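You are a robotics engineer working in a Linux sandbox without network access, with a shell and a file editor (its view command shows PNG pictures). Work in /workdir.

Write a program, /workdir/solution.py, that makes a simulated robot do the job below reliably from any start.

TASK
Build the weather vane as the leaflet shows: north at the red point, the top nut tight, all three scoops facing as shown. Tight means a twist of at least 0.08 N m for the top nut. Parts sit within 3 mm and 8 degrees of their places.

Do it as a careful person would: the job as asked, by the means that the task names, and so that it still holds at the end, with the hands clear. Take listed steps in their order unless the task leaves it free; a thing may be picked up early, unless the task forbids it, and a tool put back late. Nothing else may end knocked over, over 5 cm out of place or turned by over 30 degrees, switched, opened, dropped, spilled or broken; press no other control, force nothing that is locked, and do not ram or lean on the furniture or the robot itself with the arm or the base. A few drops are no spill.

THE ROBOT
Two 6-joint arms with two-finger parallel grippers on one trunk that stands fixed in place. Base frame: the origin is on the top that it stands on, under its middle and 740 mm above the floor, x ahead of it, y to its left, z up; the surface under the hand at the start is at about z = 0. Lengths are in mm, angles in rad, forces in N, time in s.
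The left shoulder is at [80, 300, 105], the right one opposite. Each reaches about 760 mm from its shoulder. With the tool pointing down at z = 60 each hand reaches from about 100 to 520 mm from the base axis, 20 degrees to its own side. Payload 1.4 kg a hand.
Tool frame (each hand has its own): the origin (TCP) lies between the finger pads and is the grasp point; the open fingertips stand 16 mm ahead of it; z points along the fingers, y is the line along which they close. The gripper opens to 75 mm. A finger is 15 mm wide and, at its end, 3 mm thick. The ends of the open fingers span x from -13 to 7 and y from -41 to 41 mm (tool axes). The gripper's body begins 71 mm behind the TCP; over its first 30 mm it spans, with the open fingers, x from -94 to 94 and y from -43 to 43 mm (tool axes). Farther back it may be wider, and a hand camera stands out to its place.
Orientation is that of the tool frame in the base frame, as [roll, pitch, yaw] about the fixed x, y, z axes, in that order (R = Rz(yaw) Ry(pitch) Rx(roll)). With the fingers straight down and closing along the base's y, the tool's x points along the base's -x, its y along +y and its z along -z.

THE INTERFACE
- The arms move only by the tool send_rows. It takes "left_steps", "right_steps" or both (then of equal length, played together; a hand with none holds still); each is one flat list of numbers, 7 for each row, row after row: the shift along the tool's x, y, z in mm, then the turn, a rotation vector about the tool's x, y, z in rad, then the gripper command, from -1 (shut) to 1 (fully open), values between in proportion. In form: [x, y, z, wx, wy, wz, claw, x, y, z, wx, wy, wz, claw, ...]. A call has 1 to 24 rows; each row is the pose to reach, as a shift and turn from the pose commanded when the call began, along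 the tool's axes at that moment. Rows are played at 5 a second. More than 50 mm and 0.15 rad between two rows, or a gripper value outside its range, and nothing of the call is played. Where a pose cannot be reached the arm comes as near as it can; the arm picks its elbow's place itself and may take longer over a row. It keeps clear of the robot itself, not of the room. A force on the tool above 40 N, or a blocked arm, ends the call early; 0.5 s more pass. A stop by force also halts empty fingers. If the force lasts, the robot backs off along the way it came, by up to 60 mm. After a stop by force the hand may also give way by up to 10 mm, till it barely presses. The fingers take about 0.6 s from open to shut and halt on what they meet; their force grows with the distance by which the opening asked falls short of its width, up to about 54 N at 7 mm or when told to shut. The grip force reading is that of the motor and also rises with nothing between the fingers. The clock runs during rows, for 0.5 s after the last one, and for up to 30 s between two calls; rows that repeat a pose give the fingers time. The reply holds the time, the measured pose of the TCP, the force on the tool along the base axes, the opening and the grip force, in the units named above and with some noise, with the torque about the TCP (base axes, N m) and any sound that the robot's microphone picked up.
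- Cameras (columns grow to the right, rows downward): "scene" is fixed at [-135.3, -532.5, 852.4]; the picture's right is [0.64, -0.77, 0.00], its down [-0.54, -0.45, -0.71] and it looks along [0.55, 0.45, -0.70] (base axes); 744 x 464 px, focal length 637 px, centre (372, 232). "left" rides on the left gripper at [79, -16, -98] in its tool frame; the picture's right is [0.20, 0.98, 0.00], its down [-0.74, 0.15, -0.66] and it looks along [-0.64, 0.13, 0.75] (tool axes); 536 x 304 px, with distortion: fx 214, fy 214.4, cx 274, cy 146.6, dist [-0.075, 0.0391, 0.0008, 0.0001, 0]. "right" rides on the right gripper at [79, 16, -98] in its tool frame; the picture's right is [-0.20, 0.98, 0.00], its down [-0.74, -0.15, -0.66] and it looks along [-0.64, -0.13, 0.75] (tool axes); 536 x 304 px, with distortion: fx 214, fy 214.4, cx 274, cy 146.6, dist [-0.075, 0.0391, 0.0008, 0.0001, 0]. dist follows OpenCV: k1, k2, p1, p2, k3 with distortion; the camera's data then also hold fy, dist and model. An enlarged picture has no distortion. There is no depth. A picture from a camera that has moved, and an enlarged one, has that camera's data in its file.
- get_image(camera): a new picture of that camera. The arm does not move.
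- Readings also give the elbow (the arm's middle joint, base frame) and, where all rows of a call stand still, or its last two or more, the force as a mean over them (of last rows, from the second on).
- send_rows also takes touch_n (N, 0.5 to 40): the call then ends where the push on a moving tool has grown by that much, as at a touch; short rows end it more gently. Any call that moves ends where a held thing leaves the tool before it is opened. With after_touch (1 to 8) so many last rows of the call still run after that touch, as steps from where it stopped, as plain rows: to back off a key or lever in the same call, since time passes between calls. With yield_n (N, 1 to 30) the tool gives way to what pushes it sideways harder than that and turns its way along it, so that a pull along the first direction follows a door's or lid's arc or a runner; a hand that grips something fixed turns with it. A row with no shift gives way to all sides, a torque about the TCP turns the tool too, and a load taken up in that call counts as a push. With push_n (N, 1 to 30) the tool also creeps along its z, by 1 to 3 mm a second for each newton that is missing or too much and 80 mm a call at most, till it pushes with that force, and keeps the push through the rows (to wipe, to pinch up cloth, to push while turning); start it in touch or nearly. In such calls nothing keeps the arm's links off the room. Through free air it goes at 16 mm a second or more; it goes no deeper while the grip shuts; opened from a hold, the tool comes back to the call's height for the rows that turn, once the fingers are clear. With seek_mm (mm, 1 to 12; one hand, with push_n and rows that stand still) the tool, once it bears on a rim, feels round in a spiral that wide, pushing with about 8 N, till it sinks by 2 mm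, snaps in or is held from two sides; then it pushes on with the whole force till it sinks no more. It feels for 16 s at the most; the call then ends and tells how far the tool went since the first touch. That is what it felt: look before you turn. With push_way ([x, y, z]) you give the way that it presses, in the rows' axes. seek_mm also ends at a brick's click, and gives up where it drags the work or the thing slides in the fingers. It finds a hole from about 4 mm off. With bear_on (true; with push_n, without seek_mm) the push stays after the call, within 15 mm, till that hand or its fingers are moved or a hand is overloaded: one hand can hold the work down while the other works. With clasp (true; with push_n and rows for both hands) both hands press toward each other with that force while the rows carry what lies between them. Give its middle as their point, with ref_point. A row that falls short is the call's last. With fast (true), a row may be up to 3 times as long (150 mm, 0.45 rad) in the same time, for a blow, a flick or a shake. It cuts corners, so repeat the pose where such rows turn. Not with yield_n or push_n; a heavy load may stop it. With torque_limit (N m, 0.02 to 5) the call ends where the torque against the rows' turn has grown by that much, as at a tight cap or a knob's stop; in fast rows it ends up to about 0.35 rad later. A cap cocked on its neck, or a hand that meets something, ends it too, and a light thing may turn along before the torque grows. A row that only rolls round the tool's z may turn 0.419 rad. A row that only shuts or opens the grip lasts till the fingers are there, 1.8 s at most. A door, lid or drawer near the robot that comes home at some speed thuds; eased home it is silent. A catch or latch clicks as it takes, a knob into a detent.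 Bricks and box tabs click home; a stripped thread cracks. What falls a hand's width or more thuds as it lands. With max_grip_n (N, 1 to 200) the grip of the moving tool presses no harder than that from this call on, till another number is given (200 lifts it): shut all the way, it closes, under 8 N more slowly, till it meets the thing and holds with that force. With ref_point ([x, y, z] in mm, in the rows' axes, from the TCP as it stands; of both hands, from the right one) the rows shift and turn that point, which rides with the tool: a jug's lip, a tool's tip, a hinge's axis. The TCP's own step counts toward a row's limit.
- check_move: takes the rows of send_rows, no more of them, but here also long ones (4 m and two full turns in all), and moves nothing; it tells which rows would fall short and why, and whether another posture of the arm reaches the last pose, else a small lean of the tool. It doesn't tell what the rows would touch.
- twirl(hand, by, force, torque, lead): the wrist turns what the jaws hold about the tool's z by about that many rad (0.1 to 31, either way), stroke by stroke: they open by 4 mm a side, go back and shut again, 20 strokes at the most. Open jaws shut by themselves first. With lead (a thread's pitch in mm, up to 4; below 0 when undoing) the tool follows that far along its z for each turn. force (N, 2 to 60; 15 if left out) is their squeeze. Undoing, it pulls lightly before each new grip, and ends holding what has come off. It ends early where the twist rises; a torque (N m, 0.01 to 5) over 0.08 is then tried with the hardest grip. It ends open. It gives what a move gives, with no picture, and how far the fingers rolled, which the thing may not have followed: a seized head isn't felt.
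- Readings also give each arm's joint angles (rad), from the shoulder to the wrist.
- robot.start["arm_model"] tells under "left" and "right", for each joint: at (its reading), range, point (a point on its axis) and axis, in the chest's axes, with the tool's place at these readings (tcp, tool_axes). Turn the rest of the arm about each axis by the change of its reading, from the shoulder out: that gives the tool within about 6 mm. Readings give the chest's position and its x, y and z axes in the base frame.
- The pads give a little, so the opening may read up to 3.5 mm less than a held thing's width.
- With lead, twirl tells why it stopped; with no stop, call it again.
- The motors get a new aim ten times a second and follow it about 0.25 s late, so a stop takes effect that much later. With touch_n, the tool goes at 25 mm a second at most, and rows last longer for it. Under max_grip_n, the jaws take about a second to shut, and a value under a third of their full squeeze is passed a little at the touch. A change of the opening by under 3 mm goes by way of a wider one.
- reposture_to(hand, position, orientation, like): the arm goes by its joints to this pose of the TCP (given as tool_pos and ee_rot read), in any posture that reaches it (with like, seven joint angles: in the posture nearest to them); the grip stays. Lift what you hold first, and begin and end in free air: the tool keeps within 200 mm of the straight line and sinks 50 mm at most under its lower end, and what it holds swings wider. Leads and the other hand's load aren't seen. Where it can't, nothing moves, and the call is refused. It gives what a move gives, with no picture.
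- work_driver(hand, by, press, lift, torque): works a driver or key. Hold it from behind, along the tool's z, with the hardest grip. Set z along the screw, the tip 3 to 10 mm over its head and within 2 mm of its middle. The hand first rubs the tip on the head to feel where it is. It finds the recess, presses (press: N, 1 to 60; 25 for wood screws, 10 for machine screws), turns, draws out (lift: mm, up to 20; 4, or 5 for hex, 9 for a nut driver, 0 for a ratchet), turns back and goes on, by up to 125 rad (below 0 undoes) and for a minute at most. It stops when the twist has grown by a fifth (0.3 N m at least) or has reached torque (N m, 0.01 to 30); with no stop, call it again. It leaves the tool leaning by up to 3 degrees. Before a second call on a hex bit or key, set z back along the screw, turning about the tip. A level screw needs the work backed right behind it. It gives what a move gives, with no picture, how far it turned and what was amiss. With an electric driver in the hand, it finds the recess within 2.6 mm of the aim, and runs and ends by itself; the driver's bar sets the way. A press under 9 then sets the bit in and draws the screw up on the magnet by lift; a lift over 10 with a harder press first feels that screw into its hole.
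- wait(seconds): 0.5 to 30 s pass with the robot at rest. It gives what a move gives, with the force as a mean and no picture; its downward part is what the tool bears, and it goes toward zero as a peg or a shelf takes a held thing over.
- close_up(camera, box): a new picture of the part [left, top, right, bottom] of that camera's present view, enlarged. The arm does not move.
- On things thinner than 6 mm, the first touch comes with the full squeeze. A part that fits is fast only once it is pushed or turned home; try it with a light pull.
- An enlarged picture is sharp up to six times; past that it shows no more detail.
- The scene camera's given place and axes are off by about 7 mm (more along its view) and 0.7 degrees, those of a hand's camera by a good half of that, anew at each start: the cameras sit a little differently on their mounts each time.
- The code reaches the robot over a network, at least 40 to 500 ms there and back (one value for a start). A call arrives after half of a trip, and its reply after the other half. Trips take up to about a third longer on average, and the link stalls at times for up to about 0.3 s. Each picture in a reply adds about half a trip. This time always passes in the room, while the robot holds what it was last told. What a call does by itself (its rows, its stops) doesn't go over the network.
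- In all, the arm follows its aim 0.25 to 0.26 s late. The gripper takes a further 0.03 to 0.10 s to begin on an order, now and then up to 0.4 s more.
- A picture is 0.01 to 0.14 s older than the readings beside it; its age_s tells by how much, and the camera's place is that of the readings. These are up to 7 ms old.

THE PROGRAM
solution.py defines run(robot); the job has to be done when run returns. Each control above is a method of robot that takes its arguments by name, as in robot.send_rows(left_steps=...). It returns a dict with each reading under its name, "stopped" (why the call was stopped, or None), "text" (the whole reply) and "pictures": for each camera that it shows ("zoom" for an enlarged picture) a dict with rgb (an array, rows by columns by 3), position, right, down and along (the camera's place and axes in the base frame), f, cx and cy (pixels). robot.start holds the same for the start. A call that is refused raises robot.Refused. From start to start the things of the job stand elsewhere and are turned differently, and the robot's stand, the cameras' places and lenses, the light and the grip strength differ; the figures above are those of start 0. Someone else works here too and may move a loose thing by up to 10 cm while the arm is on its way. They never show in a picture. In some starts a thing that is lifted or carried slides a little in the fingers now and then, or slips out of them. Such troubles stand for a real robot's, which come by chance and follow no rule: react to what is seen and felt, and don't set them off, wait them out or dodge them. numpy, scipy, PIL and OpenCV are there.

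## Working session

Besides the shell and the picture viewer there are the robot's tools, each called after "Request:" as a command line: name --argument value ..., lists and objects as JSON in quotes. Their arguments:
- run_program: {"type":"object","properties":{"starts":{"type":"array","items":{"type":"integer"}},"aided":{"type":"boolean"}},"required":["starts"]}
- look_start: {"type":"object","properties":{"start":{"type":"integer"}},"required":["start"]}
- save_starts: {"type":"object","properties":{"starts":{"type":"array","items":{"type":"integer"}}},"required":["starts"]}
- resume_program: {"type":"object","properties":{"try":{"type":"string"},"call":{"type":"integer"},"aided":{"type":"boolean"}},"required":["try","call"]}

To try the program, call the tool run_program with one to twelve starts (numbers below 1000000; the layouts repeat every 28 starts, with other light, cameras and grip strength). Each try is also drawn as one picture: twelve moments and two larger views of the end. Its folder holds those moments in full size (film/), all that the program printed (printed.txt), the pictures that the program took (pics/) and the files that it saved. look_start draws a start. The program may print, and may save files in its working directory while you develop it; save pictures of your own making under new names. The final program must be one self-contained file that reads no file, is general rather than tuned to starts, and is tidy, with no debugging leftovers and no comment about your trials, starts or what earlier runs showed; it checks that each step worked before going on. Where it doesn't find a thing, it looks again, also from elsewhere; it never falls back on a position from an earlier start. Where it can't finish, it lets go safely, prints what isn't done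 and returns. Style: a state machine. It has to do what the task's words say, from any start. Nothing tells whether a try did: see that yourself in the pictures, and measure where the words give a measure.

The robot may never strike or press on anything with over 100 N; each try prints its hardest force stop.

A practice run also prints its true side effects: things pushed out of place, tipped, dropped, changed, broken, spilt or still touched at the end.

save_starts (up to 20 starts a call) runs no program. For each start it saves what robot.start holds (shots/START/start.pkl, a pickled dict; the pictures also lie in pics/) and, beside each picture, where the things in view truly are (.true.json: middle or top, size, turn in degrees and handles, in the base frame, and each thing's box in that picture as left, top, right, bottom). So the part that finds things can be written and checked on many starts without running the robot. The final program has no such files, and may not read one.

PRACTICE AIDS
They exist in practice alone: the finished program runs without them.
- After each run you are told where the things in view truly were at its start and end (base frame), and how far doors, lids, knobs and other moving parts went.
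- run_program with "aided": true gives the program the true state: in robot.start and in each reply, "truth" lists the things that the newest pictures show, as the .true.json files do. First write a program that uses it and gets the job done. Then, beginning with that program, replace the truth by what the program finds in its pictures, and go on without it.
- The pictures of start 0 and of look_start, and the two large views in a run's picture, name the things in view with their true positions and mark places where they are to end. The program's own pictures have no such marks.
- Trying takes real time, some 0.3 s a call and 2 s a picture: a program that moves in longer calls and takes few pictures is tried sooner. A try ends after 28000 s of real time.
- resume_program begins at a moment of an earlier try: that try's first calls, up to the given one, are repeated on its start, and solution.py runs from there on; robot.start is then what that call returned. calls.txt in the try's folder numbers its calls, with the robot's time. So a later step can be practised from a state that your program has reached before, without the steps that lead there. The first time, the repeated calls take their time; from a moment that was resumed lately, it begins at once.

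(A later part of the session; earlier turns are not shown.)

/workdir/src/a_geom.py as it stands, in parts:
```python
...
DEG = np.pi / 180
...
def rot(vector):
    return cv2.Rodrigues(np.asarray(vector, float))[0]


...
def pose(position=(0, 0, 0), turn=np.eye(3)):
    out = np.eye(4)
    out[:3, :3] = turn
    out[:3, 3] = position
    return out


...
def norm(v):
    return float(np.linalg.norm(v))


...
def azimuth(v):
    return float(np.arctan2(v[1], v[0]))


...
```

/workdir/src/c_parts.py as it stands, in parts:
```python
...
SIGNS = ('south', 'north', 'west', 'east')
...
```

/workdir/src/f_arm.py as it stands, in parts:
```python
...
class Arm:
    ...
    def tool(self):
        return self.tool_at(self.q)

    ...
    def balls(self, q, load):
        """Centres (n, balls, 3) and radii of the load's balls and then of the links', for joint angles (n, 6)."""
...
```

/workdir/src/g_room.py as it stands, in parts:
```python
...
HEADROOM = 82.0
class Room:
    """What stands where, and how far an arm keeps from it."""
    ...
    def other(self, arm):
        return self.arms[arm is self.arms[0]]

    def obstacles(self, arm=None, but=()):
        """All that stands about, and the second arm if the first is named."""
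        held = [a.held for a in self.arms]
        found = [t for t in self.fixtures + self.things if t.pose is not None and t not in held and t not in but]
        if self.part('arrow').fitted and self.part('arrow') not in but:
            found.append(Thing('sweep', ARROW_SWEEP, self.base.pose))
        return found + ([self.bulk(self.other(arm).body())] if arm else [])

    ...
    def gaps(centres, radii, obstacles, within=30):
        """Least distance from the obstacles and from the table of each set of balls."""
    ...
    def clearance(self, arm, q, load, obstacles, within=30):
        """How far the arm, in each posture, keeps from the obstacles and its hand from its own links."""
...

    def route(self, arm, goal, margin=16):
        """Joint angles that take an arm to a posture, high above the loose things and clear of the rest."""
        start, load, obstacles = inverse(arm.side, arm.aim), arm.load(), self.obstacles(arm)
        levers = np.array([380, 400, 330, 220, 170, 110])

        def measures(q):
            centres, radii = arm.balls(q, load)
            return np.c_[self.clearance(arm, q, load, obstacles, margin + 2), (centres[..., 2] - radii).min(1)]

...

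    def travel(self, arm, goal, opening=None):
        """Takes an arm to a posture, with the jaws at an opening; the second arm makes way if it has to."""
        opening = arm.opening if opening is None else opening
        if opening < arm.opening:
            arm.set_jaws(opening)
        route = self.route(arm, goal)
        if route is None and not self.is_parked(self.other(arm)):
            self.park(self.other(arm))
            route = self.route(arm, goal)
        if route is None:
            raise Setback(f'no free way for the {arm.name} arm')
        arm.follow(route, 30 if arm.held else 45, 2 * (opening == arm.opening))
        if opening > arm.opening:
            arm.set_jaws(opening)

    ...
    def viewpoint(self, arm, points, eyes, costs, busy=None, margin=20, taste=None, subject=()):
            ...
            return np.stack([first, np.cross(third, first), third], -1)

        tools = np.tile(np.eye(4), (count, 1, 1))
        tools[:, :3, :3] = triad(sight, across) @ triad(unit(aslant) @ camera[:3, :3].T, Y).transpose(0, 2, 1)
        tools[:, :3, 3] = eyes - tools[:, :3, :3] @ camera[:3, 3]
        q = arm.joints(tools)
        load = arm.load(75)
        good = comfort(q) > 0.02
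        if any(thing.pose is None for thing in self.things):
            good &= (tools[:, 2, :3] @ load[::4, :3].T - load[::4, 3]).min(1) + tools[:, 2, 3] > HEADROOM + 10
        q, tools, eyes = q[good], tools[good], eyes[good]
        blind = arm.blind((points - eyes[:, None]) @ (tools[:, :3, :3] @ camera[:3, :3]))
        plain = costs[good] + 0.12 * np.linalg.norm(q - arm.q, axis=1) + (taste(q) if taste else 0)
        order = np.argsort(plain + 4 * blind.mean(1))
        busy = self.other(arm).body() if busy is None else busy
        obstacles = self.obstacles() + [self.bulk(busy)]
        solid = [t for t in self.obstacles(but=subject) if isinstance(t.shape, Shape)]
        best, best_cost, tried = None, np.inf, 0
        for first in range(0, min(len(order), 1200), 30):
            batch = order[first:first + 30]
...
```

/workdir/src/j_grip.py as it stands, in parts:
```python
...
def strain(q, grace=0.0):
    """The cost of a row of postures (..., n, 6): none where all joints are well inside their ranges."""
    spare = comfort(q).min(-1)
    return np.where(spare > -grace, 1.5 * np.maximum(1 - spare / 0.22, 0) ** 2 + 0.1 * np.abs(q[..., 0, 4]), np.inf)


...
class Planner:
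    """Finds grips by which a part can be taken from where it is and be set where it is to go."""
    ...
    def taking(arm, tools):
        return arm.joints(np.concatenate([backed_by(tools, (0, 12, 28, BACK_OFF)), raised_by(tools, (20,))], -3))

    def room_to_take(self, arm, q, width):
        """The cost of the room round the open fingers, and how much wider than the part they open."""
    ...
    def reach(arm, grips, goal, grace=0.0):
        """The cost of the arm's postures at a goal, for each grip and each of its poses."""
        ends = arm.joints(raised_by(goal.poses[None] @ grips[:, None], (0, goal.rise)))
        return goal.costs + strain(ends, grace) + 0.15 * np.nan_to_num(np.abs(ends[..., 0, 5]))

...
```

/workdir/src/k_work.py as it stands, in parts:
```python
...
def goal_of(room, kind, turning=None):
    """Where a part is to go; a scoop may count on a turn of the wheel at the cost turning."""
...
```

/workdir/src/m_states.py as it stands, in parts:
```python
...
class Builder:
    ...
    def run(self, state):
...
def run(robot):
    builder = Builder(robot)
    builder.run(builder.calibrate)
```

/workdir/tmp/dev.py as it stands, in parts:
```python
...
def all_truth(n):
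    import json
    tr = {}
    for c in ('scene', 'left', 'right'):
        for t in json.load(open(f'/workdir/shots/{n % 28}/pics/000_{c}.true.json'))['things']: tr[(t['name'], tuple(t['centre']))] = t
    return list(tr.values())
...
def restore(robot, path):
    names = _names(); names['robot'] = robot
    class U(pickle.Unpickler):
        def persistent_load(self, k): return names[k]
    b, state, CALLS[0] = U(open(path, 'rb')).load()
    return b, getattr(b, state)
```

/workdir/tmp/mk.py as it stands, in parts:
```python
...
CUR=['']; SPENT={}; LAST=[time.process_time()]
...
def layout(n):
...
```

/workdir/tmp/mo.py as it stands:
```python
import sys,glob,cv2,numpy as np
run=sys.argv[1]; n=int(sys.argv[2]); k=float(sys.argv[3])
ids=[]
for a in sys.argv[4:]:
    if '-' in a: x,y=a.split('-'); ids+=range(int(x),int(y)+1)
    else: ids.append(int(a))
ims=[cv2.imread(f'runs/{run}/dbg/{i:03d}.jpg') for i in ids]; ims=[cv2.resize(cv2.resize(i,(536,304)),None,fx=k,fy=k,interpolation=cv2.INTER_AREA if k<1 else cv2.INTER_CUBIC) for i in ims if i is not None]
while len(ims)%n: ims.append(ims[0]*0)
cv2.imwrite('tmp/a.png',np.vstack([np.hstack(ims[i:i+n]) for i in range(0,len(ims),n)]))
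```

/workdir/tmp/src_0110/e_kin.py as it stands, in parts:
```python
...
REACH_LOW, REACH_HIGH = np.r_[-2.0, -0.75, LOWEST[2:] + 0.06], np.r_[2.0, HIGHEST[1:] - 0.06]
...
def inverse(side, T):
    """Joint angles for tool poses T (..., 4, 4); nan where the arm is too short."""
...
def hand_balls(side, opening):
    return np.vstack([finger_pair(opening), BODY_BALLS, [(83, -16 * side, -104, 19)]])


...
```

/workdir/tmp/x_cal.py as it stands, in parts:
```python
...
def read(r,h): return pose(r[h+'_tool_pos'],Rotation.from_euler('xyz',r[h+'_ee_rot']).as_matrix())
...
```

```bash
cd /workdir; cut -c1-200 runs/019_start0/log.txt | sed 's/ lag \[[^]]*\]//; s/ F \[[^]]*\]//' | head -90; cat tmp/mk.out
```

```text
== STATE 0313_survey_ t=573 cpu=1
001 survey 
002 lead scoop 0.52 [  1.91   0.77   4.25 107.35  -2.43 140.06]
003 lead scoop 0.58 [   2.19    8.75    3.49  -95.42  -26.53 -125.23]
004 survey 
005 survey 
006 lead scoop 0.50 [-16.8   14.05   3.27 104.88 -12.98 136.16]
007 lead scoop 0.48 [   2.22    2.23    3.38  -95.91  -26.46 -125.17]
== STATE 0328_choose_ t=602 cpu=11
008 wheel 0.67 [-1.78  0.71 -0.55  0.04  0.05  0.19]
== STATE 0330_locate_scoop t=610 cpu=12
009 lead scoop 0.53 [  7.3   -1.3   11.97 109.69   4.13 141.57]
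== STATE 0332_prepare_scoop t=614 cpu=14
plan scoop right cost 1.0 lean 76 turn 0.0 relay False
== STATE 0332_take_scoop t=614 cpu=14
010 look scoop 0.61 [-0.8   0.86  0.83  0.17  0.    0.68]
  [339 t628] shut w 38.4 25.9   
== STATE 0340_carry_scoop t=630 cpu=15
011 held scoop 0.52 [ 0.03 -0.15 -0.31 -2.61  0.82 -0.41]
== STATE 0342_fit_scoop t=636 cpu=15
012 wheel 0.36 [-0.01  0.01  1.89  0.83  0.07 -1.64]
013 wheel 0.36 [-0.01  0.01  1.89  0.83  0.07 -1.64]
014 anchor 0.45 [-0.14 -0.84  1.96  0.1   0.1   0.06]
015 anchor 0.57 [-0.65 -0.05 -0.89 -0.05 -0.04  0.  ]
016 held scoop 0.45 [ 2.33  0.26  1.24  0.47 -0.69  0.03]
017 held scoop 0.45 [ 2.33  0.26  1.24  0.47 -0.69  0.03]
018 wheel 0.30 [ 0.05 -0.22  0.89  1.61 -0.63  0.21]
019 wheel 0.30 [ 0.05 -0.22  0.89  1.61 -0.63  0.21]
020 anchor 0.45 [-0.15 -0.92  1.95  0.12  0.1   0.06]
021 anchor 0.59 [-0.56 -0.28 -0.54  0.01 -0.01 -0.01]
022 held scoop 0.41 [ 0.22  0.41 -0.08 -0.02  0.18 -0.37]
023 held scoop 0.41 [ 0.22  0.41 -0.08 -0.02  0.18 -0.37]
  [350 t655] guide [ 8. -3.] h=2.4 w 38.4 26.2 [-1.54 -1.68  2.44 -1.26 -0.09  0.09]  
  [351 t658] guide [ 0 -3] h=0.2 w 38.4 25.4 [-0.42 -0.75  0.19 -0.99 -0.08  0.1 ]  
  [352 t659] guide [ 0 -5] h=-0.1 w 38.4 25.8 [-0.11 -1.04 -0.09 -1.03 -0.06  0.16]  
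  [353 t661] guide [ 0. -0.] h=1.0 w 38.4 26.2 [ 0.37 -0.83  0.99 -0.32  0.09 -0.17]  
== STATE 0355_check_scoop t=664 cpu=20
024 wheel 0.43 [ 0.45 -0.35  2.02 -1.15 -0.71  0.04]
025 anchor 0.31 [ 0.17 -0.19 -0.02  0.01  0.02  0.02]
026 check scoop 0.45 [-0.85  0.29  0.32 -0.42 -0.95 -2.03]
== STATE 0356_choose_scoop t=664 cpu=21
027 wheel 0.52 [ 0.5  -0.34  0.89 -0.31  0.    1.11]
== STATE 0359_locate_scoop t=669 cpu=21
028 lead scoop 0.49 [  7.6   -2.96  12.67 103.87 -13.54 135.7 ]
== STATE 0361_prepare_scoop t=673 cpu=24
plan scoop right cost 0.9 lean 75 turn -80.0 relay False
== STATE 0361_turn_scoop t=673 cpu=24
029 wheel 0.59 [-0.69  0.65 -0.66  0.17  0.2  -1.14]
== STATE 0369_prepare_scoop t=700 cpu=24
plan scoop right cost 0.1 lean 75 turn 0.0 relay False
== STATE 0369_take_scoop t=700 cpu=25
030 look scoop 0.53 [-0.77 -0.19  0.7   0.23  0.41  0.23]
  [376 t712] shut w 38.7 26.0   
== STATE 0377_carry_scoop t=714 cpu=25
031 held scoop 0.44 [ 0.41 -0.41 -0.93 -4.55  1.01  0.43]
== STATE 0379_fit_scoop t=720 cpu=27
032 wheel 0.48 [ 0.18 -1.03 -1.01  0.43 -0.02  0.41]
033 wheel 0.48 [ 0.18 -1.03 -1.01  0.43 -0.02  0.41]
034 anchor 0.57 [-0.17 -0.57 -0.58  0.07  0.09 -0.06]
035 anchor 0.52 [-1.51  1.49 -1.24  0.05  0.05 -0.02]
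036 held scoop 0.41 [ 1.26 -1.46  1.37  0.17 -0.49  0.27]
037 held scoop 0.41 [ 1.26 -1.46  1.37  0.17 -0.49  0.27]
038 wheel 0.49 [ 0.14 -0.83 -1.07  0.66 -0.04  0.04]
039 wheel 0.49 [ 0.14 -0.83 -1.07  0.66 -0.04  0.04]
040 anchor 0.57 [-0.19 -0.44 -0.53  0.06  0.07 -0.06]
041 anchor 0.53 [-1.11  0.61 -1.2   0.06  0.03 -0.01]
042 held scoop 0.37 [-0.24  0.85 -0.05 -0.87  1.03 -0.38]
043 held scoop 0.37 [-0.24  0.85 -0.05 -0.87  1.03 -0.38]
  [387 t738] guide [ 8. -3.] h=1.2 w 38.7 25.7 [ 0.54 -2.01  1.34 -0.95  0.96 -0.28]  
  [388 t741] guide [ 0 -3] h=-2.0 w 38.7 26.2 [ 0.71 -1.16 -1.94 -0.52  0.09 -0.12]  
  [389 t742] guide [ 0 -5] h=-3.1 w 38.7 26.1 [ 1.25 -1.51 -3.06 -0.84  0.1  -0.1 ]  
  [390 t744] guide [ 0. -0.] h=-1.8 w 38.7 26.3 [ 0.8  -0.06 -1.75 -0.44  0.18 -0.02]  
== STATE 0392_check_scoop t=747 cpu=32
044 wheel 0.48 [-0.01 -0.69 -0.08  0.13  0.32 -0.6 ]
045 anchor 0.56 [-0.17 -0.56 -0.03  0.01  0.07  0.02]
046 check scoop 0.43 [-0.27 -0.32  0.97  0.53 -0.66 -2.73]
== STATE 0393_choose_scoop t=747 cpu=33
047 wheel 0.53 [-0.3  -0.34 -0.42 -0.08  0.13  0.39]
== STATE 0396_locate_scoop t=753 cpu=33
048 lead scoop 0.50 [   5.79    1.29   12.39  -96.98  -25.62 -125.  ]
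== STATE 0398_prepare_scoop t=757 cpu=35
plan scoop right cost 1.1 lean 75 turn -110.0 relay False
== STATE 0398_turn_scoop t=757 cpu=35
049 wheel 0.55 [-0.73  0.34 -0.52  0.05  0.05 -2.82]
== STATE 0408_prepare_scoop t=788 cpu=36
plan scoop right cost 0.2 lean 75 turn 0.0 relay False
== STATE 0408_take_scoop t=788 cpu=36
050 look scoop 0.59 [ 0.29  0.07  1.15 -0.01 -0.32  1.09]
  [415 t801] shut w 38.7 31.7   
== STATE 0416_carry_scoop t=803 cpu=37
The weather vane is built.
1 calls 339 clock 722 {'prepare': 5}
    south L 0.3 /20; north L 0.4 /20; west L 0.6 /10; east L 1.0 /20; sleeve R 0.1 /40; arrow L 0.1 /30; wheel R 0.9 /30; nut R 2.1 /20; scoop R 0.9 /30 turn 50.0; scoop R 0.2 /30; scoop R 3.3 /116 relay True; scoop L 0.2 /60; scoop R 1.0 /45
The weather vane is built.
2 calls 346 clock 754 {'prepare': 13}
    south L 0.1 /10; north L 0.1 /10; west L 0.2 /10; east L 0.3 /10; sleeve L 0.1 /40; arrow L 0.1 /30; wheel R 0.9 /30; nut R 2.3 /20 relay True; nut L 1.6 /20; scoop R 1.2 /47; scoop R 3.8 /90 turn -40.0; scoop R 3.1 /90; scoop R 2.3 /90 turn -119.99999999999999; scoop R 1.4 /90
The weather vane is built.
3 calls 324 clock 708 {}
    south L 0.5 /10; north L 0.7 /10; west L 0.5 /10; east L 0.4 /20; sleeve R 0.1 /40; arrow L 0.1 /30; wheel R 0.9 /30; nut L 3.8 /20; scoop R 0.9 /45; scoop R 1.6 /64; scoop R 1.7 /30 turn -140.0; scoop R 0.7 /30
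The weather vane is built.
4 calls 326 clock 701 {}
    south L 0.6 /10; north L 0.5 /20; west L 0.2 /20; east L 0.4 /20; sleeve L 0.1 /40; arrow L 0.1 /30; wheel L 0.9 /30; nut L 1.6 /20; scoop R 1.3 /47; scoop R 1.5 /61; scoop R 1.1 /45 turn 119.99999999999999; scoop R 0.1 /45
The weather vane is built.
5 calls 327 clock 706 {}
    GUESS scoop; south L 0.3 /20; north L 0.4 /20; west L 0.6 /10; east L 1.0 /20; sleeve L 0.1 /40; arrow R 0.1 /40; wheel R 0.9 /30; nut L 1.9 /30; scoop R 1.1 /90 turn 40.0; scoop R 0.4 /90; scoop R 1.2 /33; scoop R 2.1 /60 turn -59.99999999999999; scoop R 1.4 /60
Setback: no grip is found for the scoop.
Setback: no grip is found for the scoop.
Setback: no grip is found for the scoop.
Not done: scoop.
6 calls 310 clock 657 {'prepare': 6}
    south L 0.3 /20; north L 0.4 /20; west L 0.6 /10; east L 1.0 /20; sleeve R 0.1 /40; arrow L 0.1 /30; wheel R 1.3 /20; nut R 1.8 /20; scoop R 0.7 /30; scoop R 0.9 /30 turn -40.0; scoop R 0.2 /30
Setback: no free way for the right arm.
Setback: no free way for the left arm.
Setback: no free way for the left arm.
Setback: no free way for the left arm.
Setback: no free way for the left arm.
Not done: arrow, wheel, nut, scoop, scoop, scoop, tightening the nut.
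7 calls 101 clock 220 {}
    south L 0.2 /10; north L 0.2 /10; west L 0.1 /10; east L 0.3 /20; sleeve L 0.2 /40
Setback: no grip is found for the sleeve.
Setback: no grip is found for the sleeve.
Setback: no grip is found for the sleeve.
Not done: sleeve, arrow, wheel, nut, scoop, scoop, scoop, tightening the nut.
8 calls 79 clock 167 {'prepare': 6}
    south L 0.3 /20; north L 0.4 /20; west L 0.6 /10; east L 1.0 /20
The weather vane is built.
9 calls 330 clock 722 {'prepare': 5}
    south L 1.1 /0; north L 0.7 /10; west L 0.5 /10; east L 0.4 /20; sleeve L 0.1 /40; arrow L 0.1 /30; wheel L 0.9 /30; nut L 1.6 /20; scoop R 1.4 /77; scoop R 3.2 /33 turn 80.0; scoop R 2.4 /33; scoop R 1.4 /90 turn -160.0; scoop R 0.4 /90
The weather vane is built.
10 calls 329 clock 717 {}
    south L 0.5 /10; north L 0.7 /10; west L 0.5 /10; east L 0.4 /20; sleeve L 0.1 /40; arrow L 0.4 /30; wheel R 0.9 /30; nut L 1.6 /20; scoop R 2.4 /90 turn 50.0; scoop R 1.7 /90; scoop R 1.0 /75 turn -110.0; scoop R 0.2 /75; scoop R 1.0 /45
The weather vane is built.
11 calls 322 clock 696 {}
    south L 0.3 /20; north L 0.6 /10; west L 0.6 /10; east L 0.5 /20; sleeve R 0.1 /40; arrow L 0.1 /30; wheel R 1.3 /30; nut R 1.9 /30; scoop L 2.7 /41; scoop R 0.5 /75; scoop R 2.7 /90 turn 59.99999999999999; scoop R 1.9 /90
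Setback: no grip is found for the scoop.
Setback: no grip is found for the scoop.
Setback: no grip is found for the scoop.
Not done: scoop.
12 calls 315 clock 693 {'prepare': 6}
    south L 0.3 /20; north L 0.6 /10; west L 0.6 /10; east L 0.5 /20; sleeve L 0.1 /40; arrow L 0.1 /30; wheel R 0.9 /30; nut L 1.8 /20; scoop R 0.3 /45; scoop R 2.0 /120 relay True; scoop L 0.3 /60
The weather vane is built.
13 calls 323 clock 707 {}
    south L 0.5 /10; north L 0.7 /10; west L 0.5 /10; east L 0.4 /20; sleeve L 0.1 /40; arrow L 0.1 /30; wheel L 0.9 /30; nut L 1.6 /20; scoop R 1.0 /45; scoop R 0.6 /61; scoop R 1.0 /75 turn 119.99999999999999; scoop R 0.1 /75
The weather vane is built.
14 calls 352 clock 766 {}
    GUESS nut; south L 0.1 /10; north L 0.1 /10; west L 0.2 /10; east L 0.2 /10; sleeve R 0.2 /40; arrow R 0.1 /30; wheel R 0.9 /30; nut R 1.9 /30; scoop R 0.9 /75 turn 50.0; scoop R 0.1 /75; scoop R 1.3 /33 turn -110.0; scoop R 0.5 /33; scoop R 3.0 /103 relay True; scoop R 1.4 /75 turn -130.0; scoop R 0.5 /75
The weather vane is built.
15 calls 334 clock 722 {}
    south L 0.5 /10; north L 0.7 /10; west L 0.5 /10; east L 0.4 /20; sleeve L 0.1 /40; arrow L 0.1 /30; wheel L 0.9 /30; nut L 1.6 /20; scoop R 1.0 /45; scoop R 2.8 /116 relay True; scoop R 0.4 /90; scoop R 1.7 /90 turn 119.99999999999999; scoop R 0.8 /90
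The weather vane is built.
16 calls 363 clock 780 {'prepare': 16}
    GUESS scoop; south L 0.1 /10; north L 0.1 /10; west L 0.2 /10; east L 0.2 /10; sleeve R 0.1 /50; arrow L 0.1 /30; wheel R 1.0 /30; nut R 2.3 /20 relay True; nut L 1.6 /20; scoop R 1.1 /90 turn 10.0; scoop R 0.4 /90; scoop R 3.2 /83 relay True; scoop R 2.0 /61 turn -50.0; scoop R 1.3 /61; scoop R 2.2 /61 turn -119.99999999999999; scoop R 1.3 /61
The weather vane is built.
17 calls 343 clock 732 {}
    south L 0.2 /10; north L 0.2 /10; west L 0.1 /10; east L 0.3 /20; sleeve R 0.1 /40; arrow L 1.9 /0 relay True; arrow R 0.1 /40; wheel L 0.9 /30; nut L 1.6 /20; scoop L 1.3 /60; scoop L 1.4 /45 turn -80.0; scoop L 0.6 /45; scoop R 1.0 /90
The weather vane is built.
18 calls 324 clock 702 {}
    south L 0.6 /10; north L 0.5 /20; west L 0.2 /20; east L 0.4 /20; sleeve L 0.1 /40; arrow L 0.1 /30; wheel L 1.0 /20; nut L 1.6 /20; scoop R 1.4 /47; scoop L 1.4 /52; scoop R 1.0 /60 turn -110.0; scoop R 0.1 /60
The weather vane is built.
19 calls 332 clock 720 {}
    south L 0.5 /10; north L 0.7 /10; west L 0.5 /10; east L 0.4 /20; sleeve R 0.1 /40; arrow R 0.1 /40; wheel R 1.1 /30; nut L 1.6 /20; scoop R 0.2 /60; scoop R 2.2 /61 turn -40.0; scoop R 1.5 /61; scoop R 1.9 /90 turn -170.0; scoop R 0.9 /90
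The weather vane is built.
20 calls 333 clock 727 {}
    south L 0.5 /10; north L 0.7 /10; west L 0.5 /10; east L 0.4 /20; sleeve L 0.1 /40; arrow L 0.1 /30; wheel R 0.9 /30; nut R 1.9 /30; scoop R 0.8 /61; scoop R 1.0 /75 turn -90.0; scoop R 0.1 /75; scoop R 2.8 /60 turn -70.0; scoop R 2.0 /60
The weather vane is built.
21 calls 341 clock 735 {'prepare': 15}
    GUESS scoop; south L 0.1 /10; north L 0.1 /10; west L 0.2 /10; east L 0.2 /10; sleeve L 0.2 /40; arrow R 0.1 /40; wheel R 0.9 /30; nut R 2.4 /20 relay True; nut L 1.6 /20; scoop R 4.8 /52 turn -40.0; scoop R 4.1 /52; scoop R 0.9 /47; scoop R 2.2 /61 turn -119.99999999999999; scoop R 1.3 /61
The weather vane is built.
22 calls 351 clock 757 {'prepare': 5}
    south L 0.5 /10; north L 0.7 /10; west L 0.5 /10; east L 0.4 /20; sleeve L 0.1 /40; arrow L 0.1 /30; wheel R 0.9 /30; nut L 1.7 /20; scoop R 3.3 /101 relay True; scoop R 0.2 /75; scoop R 2.8 /116 relay True; scoop L 0.5 /90; scoop R 1.3 /90 turn -90.0; scoop R 0.4 /90
The weather vane is built.
23 calls 351 clock 751 {'prepare': 5}
    south L 0.3 /20; north L 0.4 /20; west L 0.6 /10; east L 1.0 /20; sleeve R 0.1 /40; arrow L 0.1 /30; wheel R 0.9 /30; nut R 1.8 /20; scoop R 1.8 /45 turn -10.0; scoop R 1.1 /45; scoop R 4.6 /101 relay True; scoop R 1.2 /90 turn -20.0; scoop R 0.5 /90; scoop R 2.4 /21 turn -100.0; scoop R 1.6 /21
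The weather vane is built.
24 calls 360 clock 768 {'prepare': 5}
    south L 0.3 /20; north L 0.6 /10; west L 0.6 /10; east L 0.5 /20; sleeve L 0.1 /40; arrow L 0.1 /30; wheel R 1.2 /30; nut R 1.9 /30; scoop R 0.8 /61; scoop R 5.1 /116 relay True; scoop R 1.0 /75 turn -90.0; scoop R 0.2 /75; scoop R 4.3 /83 relay True; scoop R 1.0 /60 turn -130.0; scoop R 0.1 /60
The weather vane is built.
25 calls 330 clock 719 {}
    south L 0.6 /10; north L 0.6 /10; west L 0.3 /20; east L 0.3 /20; sleeve L 0.5 /50; arrow R 0.4 /40; wheel R 1.0 /30; nut L 1.6 /20; scoop L 0.7 /61; scoop R 2.9 /64 turn 29.999999999999996; scoop R 2.3 /64; scoop R 2.1 /45 turn -70.0; scoop R 1.3 /45
The weather vane is built.
26 calls 331 clock 713 {}
    south L 0.3 /20; north L 0.6 /10; west L 0.6 /10; east L 0.5 /20; sleeve R 0.1 /40; arrow L 0.1 /30; wheel R 0.9 /30; nut R 1.9 /30; scoop R 1.1 /90 turn 40.0; scoop R 0.4 /90; scoop R 1.0 /45; scoop R 1.3 /90 turn 119.99999999999999; scoop R 0.4 /90
The weather vane is built.
27 calls 323 clock 708 {}
    south L 0.5 /10; north L 0.7 /10; west L 0.5 /10; east L 0.4 /20; sleeve R 0.1 /40; arrow L 0.1 /30; wheel L 0.9 /30; nut L 1.6 /20; scoop R 2.4 /45; scoop R 3.1 /90 turn -80.0; scoop R 2.3 /90; scoop R 1.5 /33
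```

View /workdir/runs/019_start0/film.png

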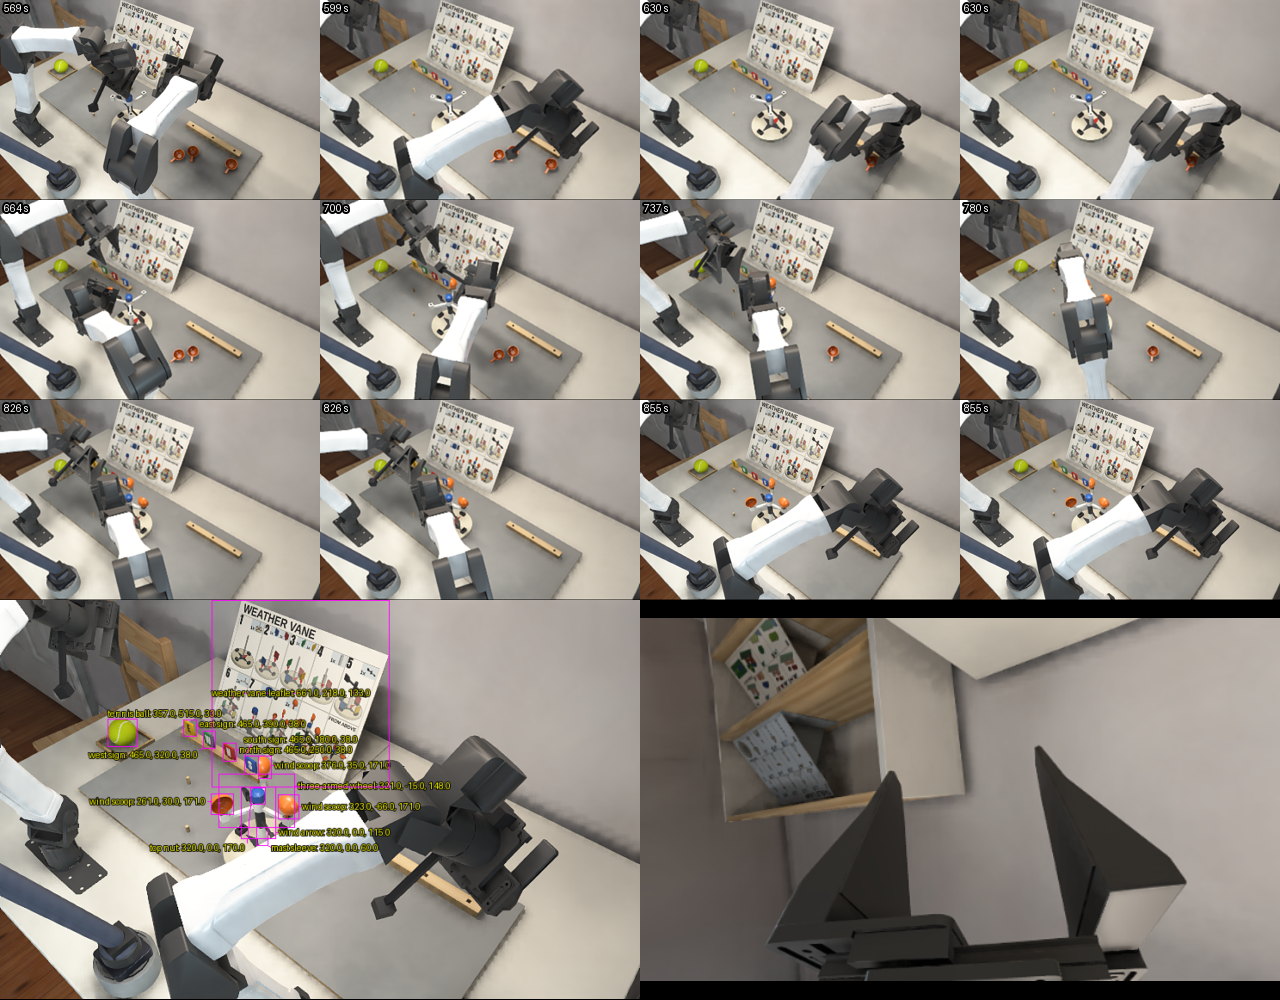

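```bash
cd /workdir
cat > tmp/d1.py <<'E'
exec(open('/workdir/tmp/mk.py').read().split("if __name__")[0])
m,b=layout(7); room=b.room
_r=Room.route
def route(self,arm,goal,margin=16):
    r=_r(self,arm,goal,margin)
    if r is None:
        load=arm.load(); obs=self.obstacles(arm); q=np.array([arm.q,goal]); c,rad=arm.balls(q,load)
        print(CUR,arm.name,q,[(t.kind,g.round()) for t in obs for g in [self.gaps(c,rad,[t],300)] if g.min()<40],self.clearance(arm,q,load,obs),(c[...,2]-rad).min(1),'other',self.other(arm).q, arm.tool[:3,3])
    return r
Room.route=route; b.MOST_SETBACKS_A_PART=0
b.run(b.choose)
for n in (6,8,12):
    print(n,[(t['name'][-6:],t['centre'],t['yaw'],t['tilt']) for t in all_truth(n) if any(k in t['name'] for k in (('scoop','base') if n!=8 else ('sleeve','base','arrow')))])
E
cd tmp/m_start0; timeout 300 python3 ../d1.py
```

```text
['fit'] right [[ 1.16 -0.44  2.66  0.01  0.16 -0.63]
 [ 1.29 -0.03  2.34 -0.05 -0.62 -1.66]] [('trunk', array([20., 18.])), ('base', array([40., 33.])), ('board', array([29., 51.])), ('arm', array([40., 31.]))] [20.03 18.11] [40.02 62.01] other [-0.54  0.14  1.79  1.12 -0.15 -1.03] [134.09   2.66  73.94]
['fit'] right [[ 1.16 -0.44  2.66  0.01  0.16 -0.63]
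 [ 1.29 -0.03  2.34 -0.05 -0.62 -1.66]] [('trunk', array([20., 18.])), ('base', array([40., 33.])), ('board', array([29., 51.]))] [20.03 18.11] [40.02 62.01] other [ 0.45 -0.35  1.6   1.1  -0.    0.  ] [134.09   2.66  73.94]
Setback: no free way for the right arm.
Not done: north, west, east, sleeve, arrow, wheel, nut, scoop, scoop, scoop, tightening the nut.
6 [(' scoop', [494.0, -239.0, 19.0], -174.0, 76), (' scoop', [462.0, -330.0, 44.0], -90.0, 0), (' scoop', [544.0, -361.0, 29.0], 22.0, 0), ('s base', [320.0, -50.0, 90.0], -90.0, 0)]
8 [('sleeve', [141.0, -111.0, 9.0], 91.0, 90), (' arrow', [291.0, 65.0, 34.0], 9.0, 0), ('s base', [320.0, -50.0, 90.0], -90.0, 0)]
12 [(' scoop', [565.0, -68.0, 9.0], 76.0, 76), (' scoop', [556.0, -260.0, 29.0], 140.0, 0), (' scoop', [488.0, -340.0, 25.0], 75.0, 111), ('s base', [320.0, 0.0, 90.0], -90.0, 0)]
```

```bash
cd /workdir; python3 - <<'E'
s=open('src/g_room.py').read()
i=s.index("    def route(self, arm, goal"); j=s.index("    def travel(")
s=s[:i]+'''    def route(self, arm, goal):
        """Joint angles that take an arm to a posture, high above the loose things and clear of the rest; or None."""
        for wanted in ((16, HEADROOM), (10, 50), (5, 0)):
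            route = Router(self, arm, goal, wanted).search()
            if route is not None:
                return np.array(route[1:])
        return None

'''+s[j:]
i=s.index("TRUNK = ")
s=s[:i]+'''class Router:
    """Searches a way between two postures that keeps the wanted clearance and height, except close to its ends."""

    LEVERS = np.array([380, 400, 330, 220, 170, 110])

    def __init__(self, room, arm, goal, wanted):
        self.room, self.arm, self.wanted = room, arm, wanted
        self.load, self.obstacles = arm.load(), room.obstacles(arm)
        self.ends = np.array([inverse(arm.side, arm.aim), goal])
        self.at_ends = self.measures(self.ends) - [1.5, 3]

    def measures(self, q):
        centres, radii = self.arm.balls(q, self.load)
        gaps = self.room.clearance(self.arm, q, self.load, self.obstacles, self.wanted[0] + 2)
        return np.c_[gaps, (centres[..., 2] - radii).min(1)]

    def length(self, way):
        return np.linalg.norm(np.diff(way, axis=0) * self.LEVERS, axis=1).sum()

    def free(self, way):
        for spacing in (110, 18):
            q = np.vstack([np.linspace(a, b, int(self.length([a, b]) / spacing) + 2)[1:] for a, b in zip(way, way[1:])])
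            away = np.linalg.norm((q[:, None] - self.ends) * self.LEVERS, axis=2)
            needed = np.minimum((self.at_ends + away[..., None] * [0.08, 0.25]).min(1), self.wanted)
            if np.any(self.measures(q) < needed):
                return False
        return True

    @staticmethod
    def raised(q, by):
        return np.clip(q + by * np.array([0, -1, -0.3, 0.3, 0, 0]), REACH_LOW, REACH_HIGH)

    def search(self):
        """Tries plain arcs first, and then grows a tree of ways from either end."""
        (start, goal), random, rises = self.ends, self.room.random, (0.1, 0.25, 0.5, 0.8)
        arcs = [[start, goal]] + [[start, self.raised((start + goal) / 2, by), goal] for by in (0.1, 0.2, 0.35, 0.5, 0.7)]
        arcs += [[start, self.raised(start, a), self.raised(goal, b), goal] for a in rises for b in rises]
        for way in sorted(arcs, key=self.length):
            if self.free(way):
                return way
        trees = [[start]], [[goal]]
        for turn, spread in enumerate(np.linspace(0.1, 0.5, 300)):
            own, other = trees if turn % 2 else trees[::-1]
            branch = own[random.integers(len(own))]
            tip = self.raised(branch[-1] + random.normal(0, spread, 6) * [0.8, 0.6, 0.8, 0.8, 0.6, 0.6], random.uniform(0, spread))
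            if self.free([branch[-1], tip]):
                own.append(branch + [tip])
                for rest in sorted(other, key=lambda way: self.length([tip, way[-1]]))[:2]:
                    if self.free([tip, rest[-1]]):
                        way = own[-1] + rest[::-1]
                        return self.shortened(way if turn % 2 else way[::-1])
        return None

    def shortened(self, way):
        for i in range(len(way) - 2, 0, -1):
            if self.free([way[i - 1], way[i + 1]]):
                del way[i]
        return way


'''+s[i:]
s=s.replace('''        if any(thing.pose is None for thing in self.things):
            good &= (tools[:, 2, :3] @ load[::4, :3].T - load[::4, 3]).min(1) + tools[:, 2, 3] > HEADROOM + 10
        q, tools, eyes = q[good], tools[good], eyes[good]
''','''        lowest = (tools[:, 2, :3] @ load[::4, :3].T - load[::4, 3]).min(1) + tools[:, 2, 3]
        if any(thing.pose is None for thing in self.things):
            good &= lowest > HEADROOM + 10
        costs = costs + np.maximum(HEADROOM + 10 - lowest, 0) / 80
        q, tools, eyes = q[good], tools[good], eyes[good]
''')
open('src/g_room.py','w').write(s)
E
cat > tmp/d2.py <<'E'
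exec(open('/workdir/tmp/mk.py').read().split("if __name__")[0])
def why(room,th):
    P=Planner(room,th)
    for arm in room.arms:
        q=P.taking(arm,th.pose@P.grips); ok=np.nonzero(np.isfinite(strain(q)))[0]
        free=[i for i in ok if np.isfinite(P.room_to_take(arm,q[i],P.widths[i])[0])]
        blame=collections.Counter(min([(room.gaps(*arm.balls(q[i],hand_balls(arm.side,P.widths[i]+8)),o).min(),o[0].kind if o else 'a table') for o in [[]]+[[t] for t in P.obstacles]])[1] for i in ok if i not in free)
        goal=goal_of(room,th.kind,0.6); ends=np.isfinite(P.reach(arm,P.grips[free],goal).min(1)).sum() if free else 0
        print('  ',arm.name,'reach',len(ok),'free',len(free),'goal',ends,dict(blame))
for n in (6,12,8):
    m,b=layout(n); room=b.room
    for t in room.things:
        if t.kind!='scoop' and (n!=8 or t.kind in SIGNS): t.pose=goal_of(room,t.kind).poses[0]; t.fitted=True
    for t in room.things:
        if t.kind==('sleeve' if n==8 else 'scoop'):
            print(n,t.kind,t.centre,t.pose[:3,0],t.pose[:3,2]); why(room,t)
            if n==8: t.pose=t.pose@pose(65*Z,rot(X*np.pi)); why(room,t)
E
cd tmp/m_start0; timeout 300 python3 ../d2.py
```

```text
6 scoop [ 494.   -239.     19.16] [ 0.03 -0.24  0.97] [-0.1   0.96  0.24]
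   left reach 33 free 0 goal 0 {'a table': 21, 'board': 4, 'sweep': 4, 'nut': 4}
   right reach 107 free 0 goal 0 {'racks': 56, 'board': 9, 'a table': 7, 'scoop': 15, 'sweep': 20}
6 scoop [ 462. -330.   44.] [1. 0. 0.] [0. 0. 1.]
   left reach 4 free 0 goal 0 {'sweep': 1, 'wheel': 2, 'nut': 1}
   right reach 71 free 35 goal 33 {'racks': 18, 'board': 17, 'a table': 1}
6 scoop [ 544. -361.   29.] [-0.37  0.93  0.  ] [0. 0. 1.]
   left reach 0 free 0 goal 0 {}
   right reach 120 free 25 goal 20 {'board': 19, 'racks': 9, 'scoop': 44, 'a table': 21, 'bystander': 2}
12 scoop [565.   -68.     8.16] [-0.23  0.06  0.97] [ 0.94 -0.23  0.24]
   left reach 46 free 0 goal 0 {'bystander': 19, 'a table': 24, 'board': 3}
   right reach 60 free 0 goal 0 {'bystander': 33, 'wheel': 2, 'a table': 20, 'board': 5}
12 scoop [ 556. -260.   29.] [-0.64 -0.77  0.  ] [0. 0. 1.]
   left reach 2 free 0 goal 0 {'nut': 2}
   right reach 88 free 28 goal 27 {'racks': 17, 'board': 11, 'a table': 28, 'bystander': 4}
12 scoop [ 488.   -340.     24.92] [ 0.35 -0.09  0.93] [ 0.9  -0.24 -0.36]
   left reach 1 free 0 goal 0 {'a table': 1}
   right reach 55 free 23 goal 0 {'board': 17, 'racks': 6, 'a table': 9}
8 sleeve [ 141. -111.    6.] [-0.  0. -1.] [-0.02  1.    0.  ]
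   left reach 31 free 0 goal 0 {'a table': 27, 'arrow': 4}
   right reach 141 free 0 goal 0 {'a table': 71, 'base': 10, 'trunk': 60}
   left reach 126 free 0 goal 0 {'trunk': 78, 'a table': 39, 'base': 9}
   right reach 197 free 0 goal 0 {'a table': 178, 'feet': 1, 'board': 15, 'nut': 3}
```

```bash
cd /workdir; cat > tmp/d3.py <<'E'
exec(open('/workdir/tmp/lib.py').read()); exec(open('/workdir/tmp/dev.py').read())
out=[]
for n in range(28):
    tr=all_truth(n); b=np.array([t for t in tr if 'base' in t['name']][0]['centre'])
    L=[t for t in tr if 'leaflet' in t['name']]
    if L: out.append('%d:%s%d'%(n,(np.array(L[0]['centre'])-b)[:2].astype(int),L[0]['yaw']))
print(' '.join(out))
for run,n in (('018_start56',0),('018_start78',22),('018_start68',12)):
    s=pickle.load(open(f'runs/{run}/surveyed.pkl','rb'))
    print(n,[(T[:3,3].round(),round(azimuth(T[:3,0] if T[2,2]>.9 else T[:3,2])/DEG),round(np.arccos(T[2,2])/DEG),T[2,0].round(2)) for k,T in s['things'] if k=='scoop'])
    print('  ',[(t['centre'],t['yaw'],t['tilt']) for t in all_truth(n) if 'scoop' in t['name']])
E
python3 tmp/d3.py; python3 tmp/mo.py 018_start68 3 1 $(grep "lead scoop" runs/018_start68/log.txt | cut -c1-3 | sed 's/^0*//' | tail -6)
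```

```text
0:[341 218]-88 1:[340 200]-90 2:[342 243]-92 5:[329 190]-90 6:[335 207]-89 7:[338 221]-88 8:[342 151]-88 9:[342 207]-90 11:[338 185]-88 12:[331 190]-91 13:[344 225]-90 14:[342 206]-88 16:[335 228]-90 17:[331 199]-90 19:[346 193]-90 20:[338 219]-92 21:[331 197]-91 22:[345 176]-89 23:[343 190]-89 24:[340 200]-90 26:[343 170]-90 27:[333 208]-88
0 [(array([ 414., -390.,   32.]), 2, 76, np.float64(0.97)), (array([ 371., -260.,   32.]), 28, 76, np.float64(0.97)), (array([ 330., -227.,   32.]), -12, 76, np.float64(0.97))]
   [([317.0, -227.0, 19.0], 78.0, 75), ([361.0, -262.0, 19.0], 117.0, 75), ([402.0, -390.0, 19.0], 91.0, 75)]
22 [(array([ 448., -366.,   32.]), -122, 79, np.float64(0.97)), (array([ 488., -185.,   33.]), -55, 107, np.float64(0.95)), (array([ 545., -290.,   21.]), -31, 94, np.float64(1.0))]
   [([490.0, -175.0, 24.0], 37.0, 107), ([545.0, -284.0, 11.0], 59.0, 94), ([453.0, -359.0, 19.0], 20.0, 75)]
12 [(array([ 542., -265.,   35.]), -130, 1, np.float64(-0.01)), (array([ 492., -336.,   31.]), 176, 69, np.float64(0.93)), (array([ 493., -339.,   31.]), -16, 113, np.float64(0.92))]
   [([565.0, -68.0, 9.0], 76.0, 76), ([556.0, -260.0, 29.0], 140.0, 0), ([488.0, -340.0, 25.0], 75.0, 111)]
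```

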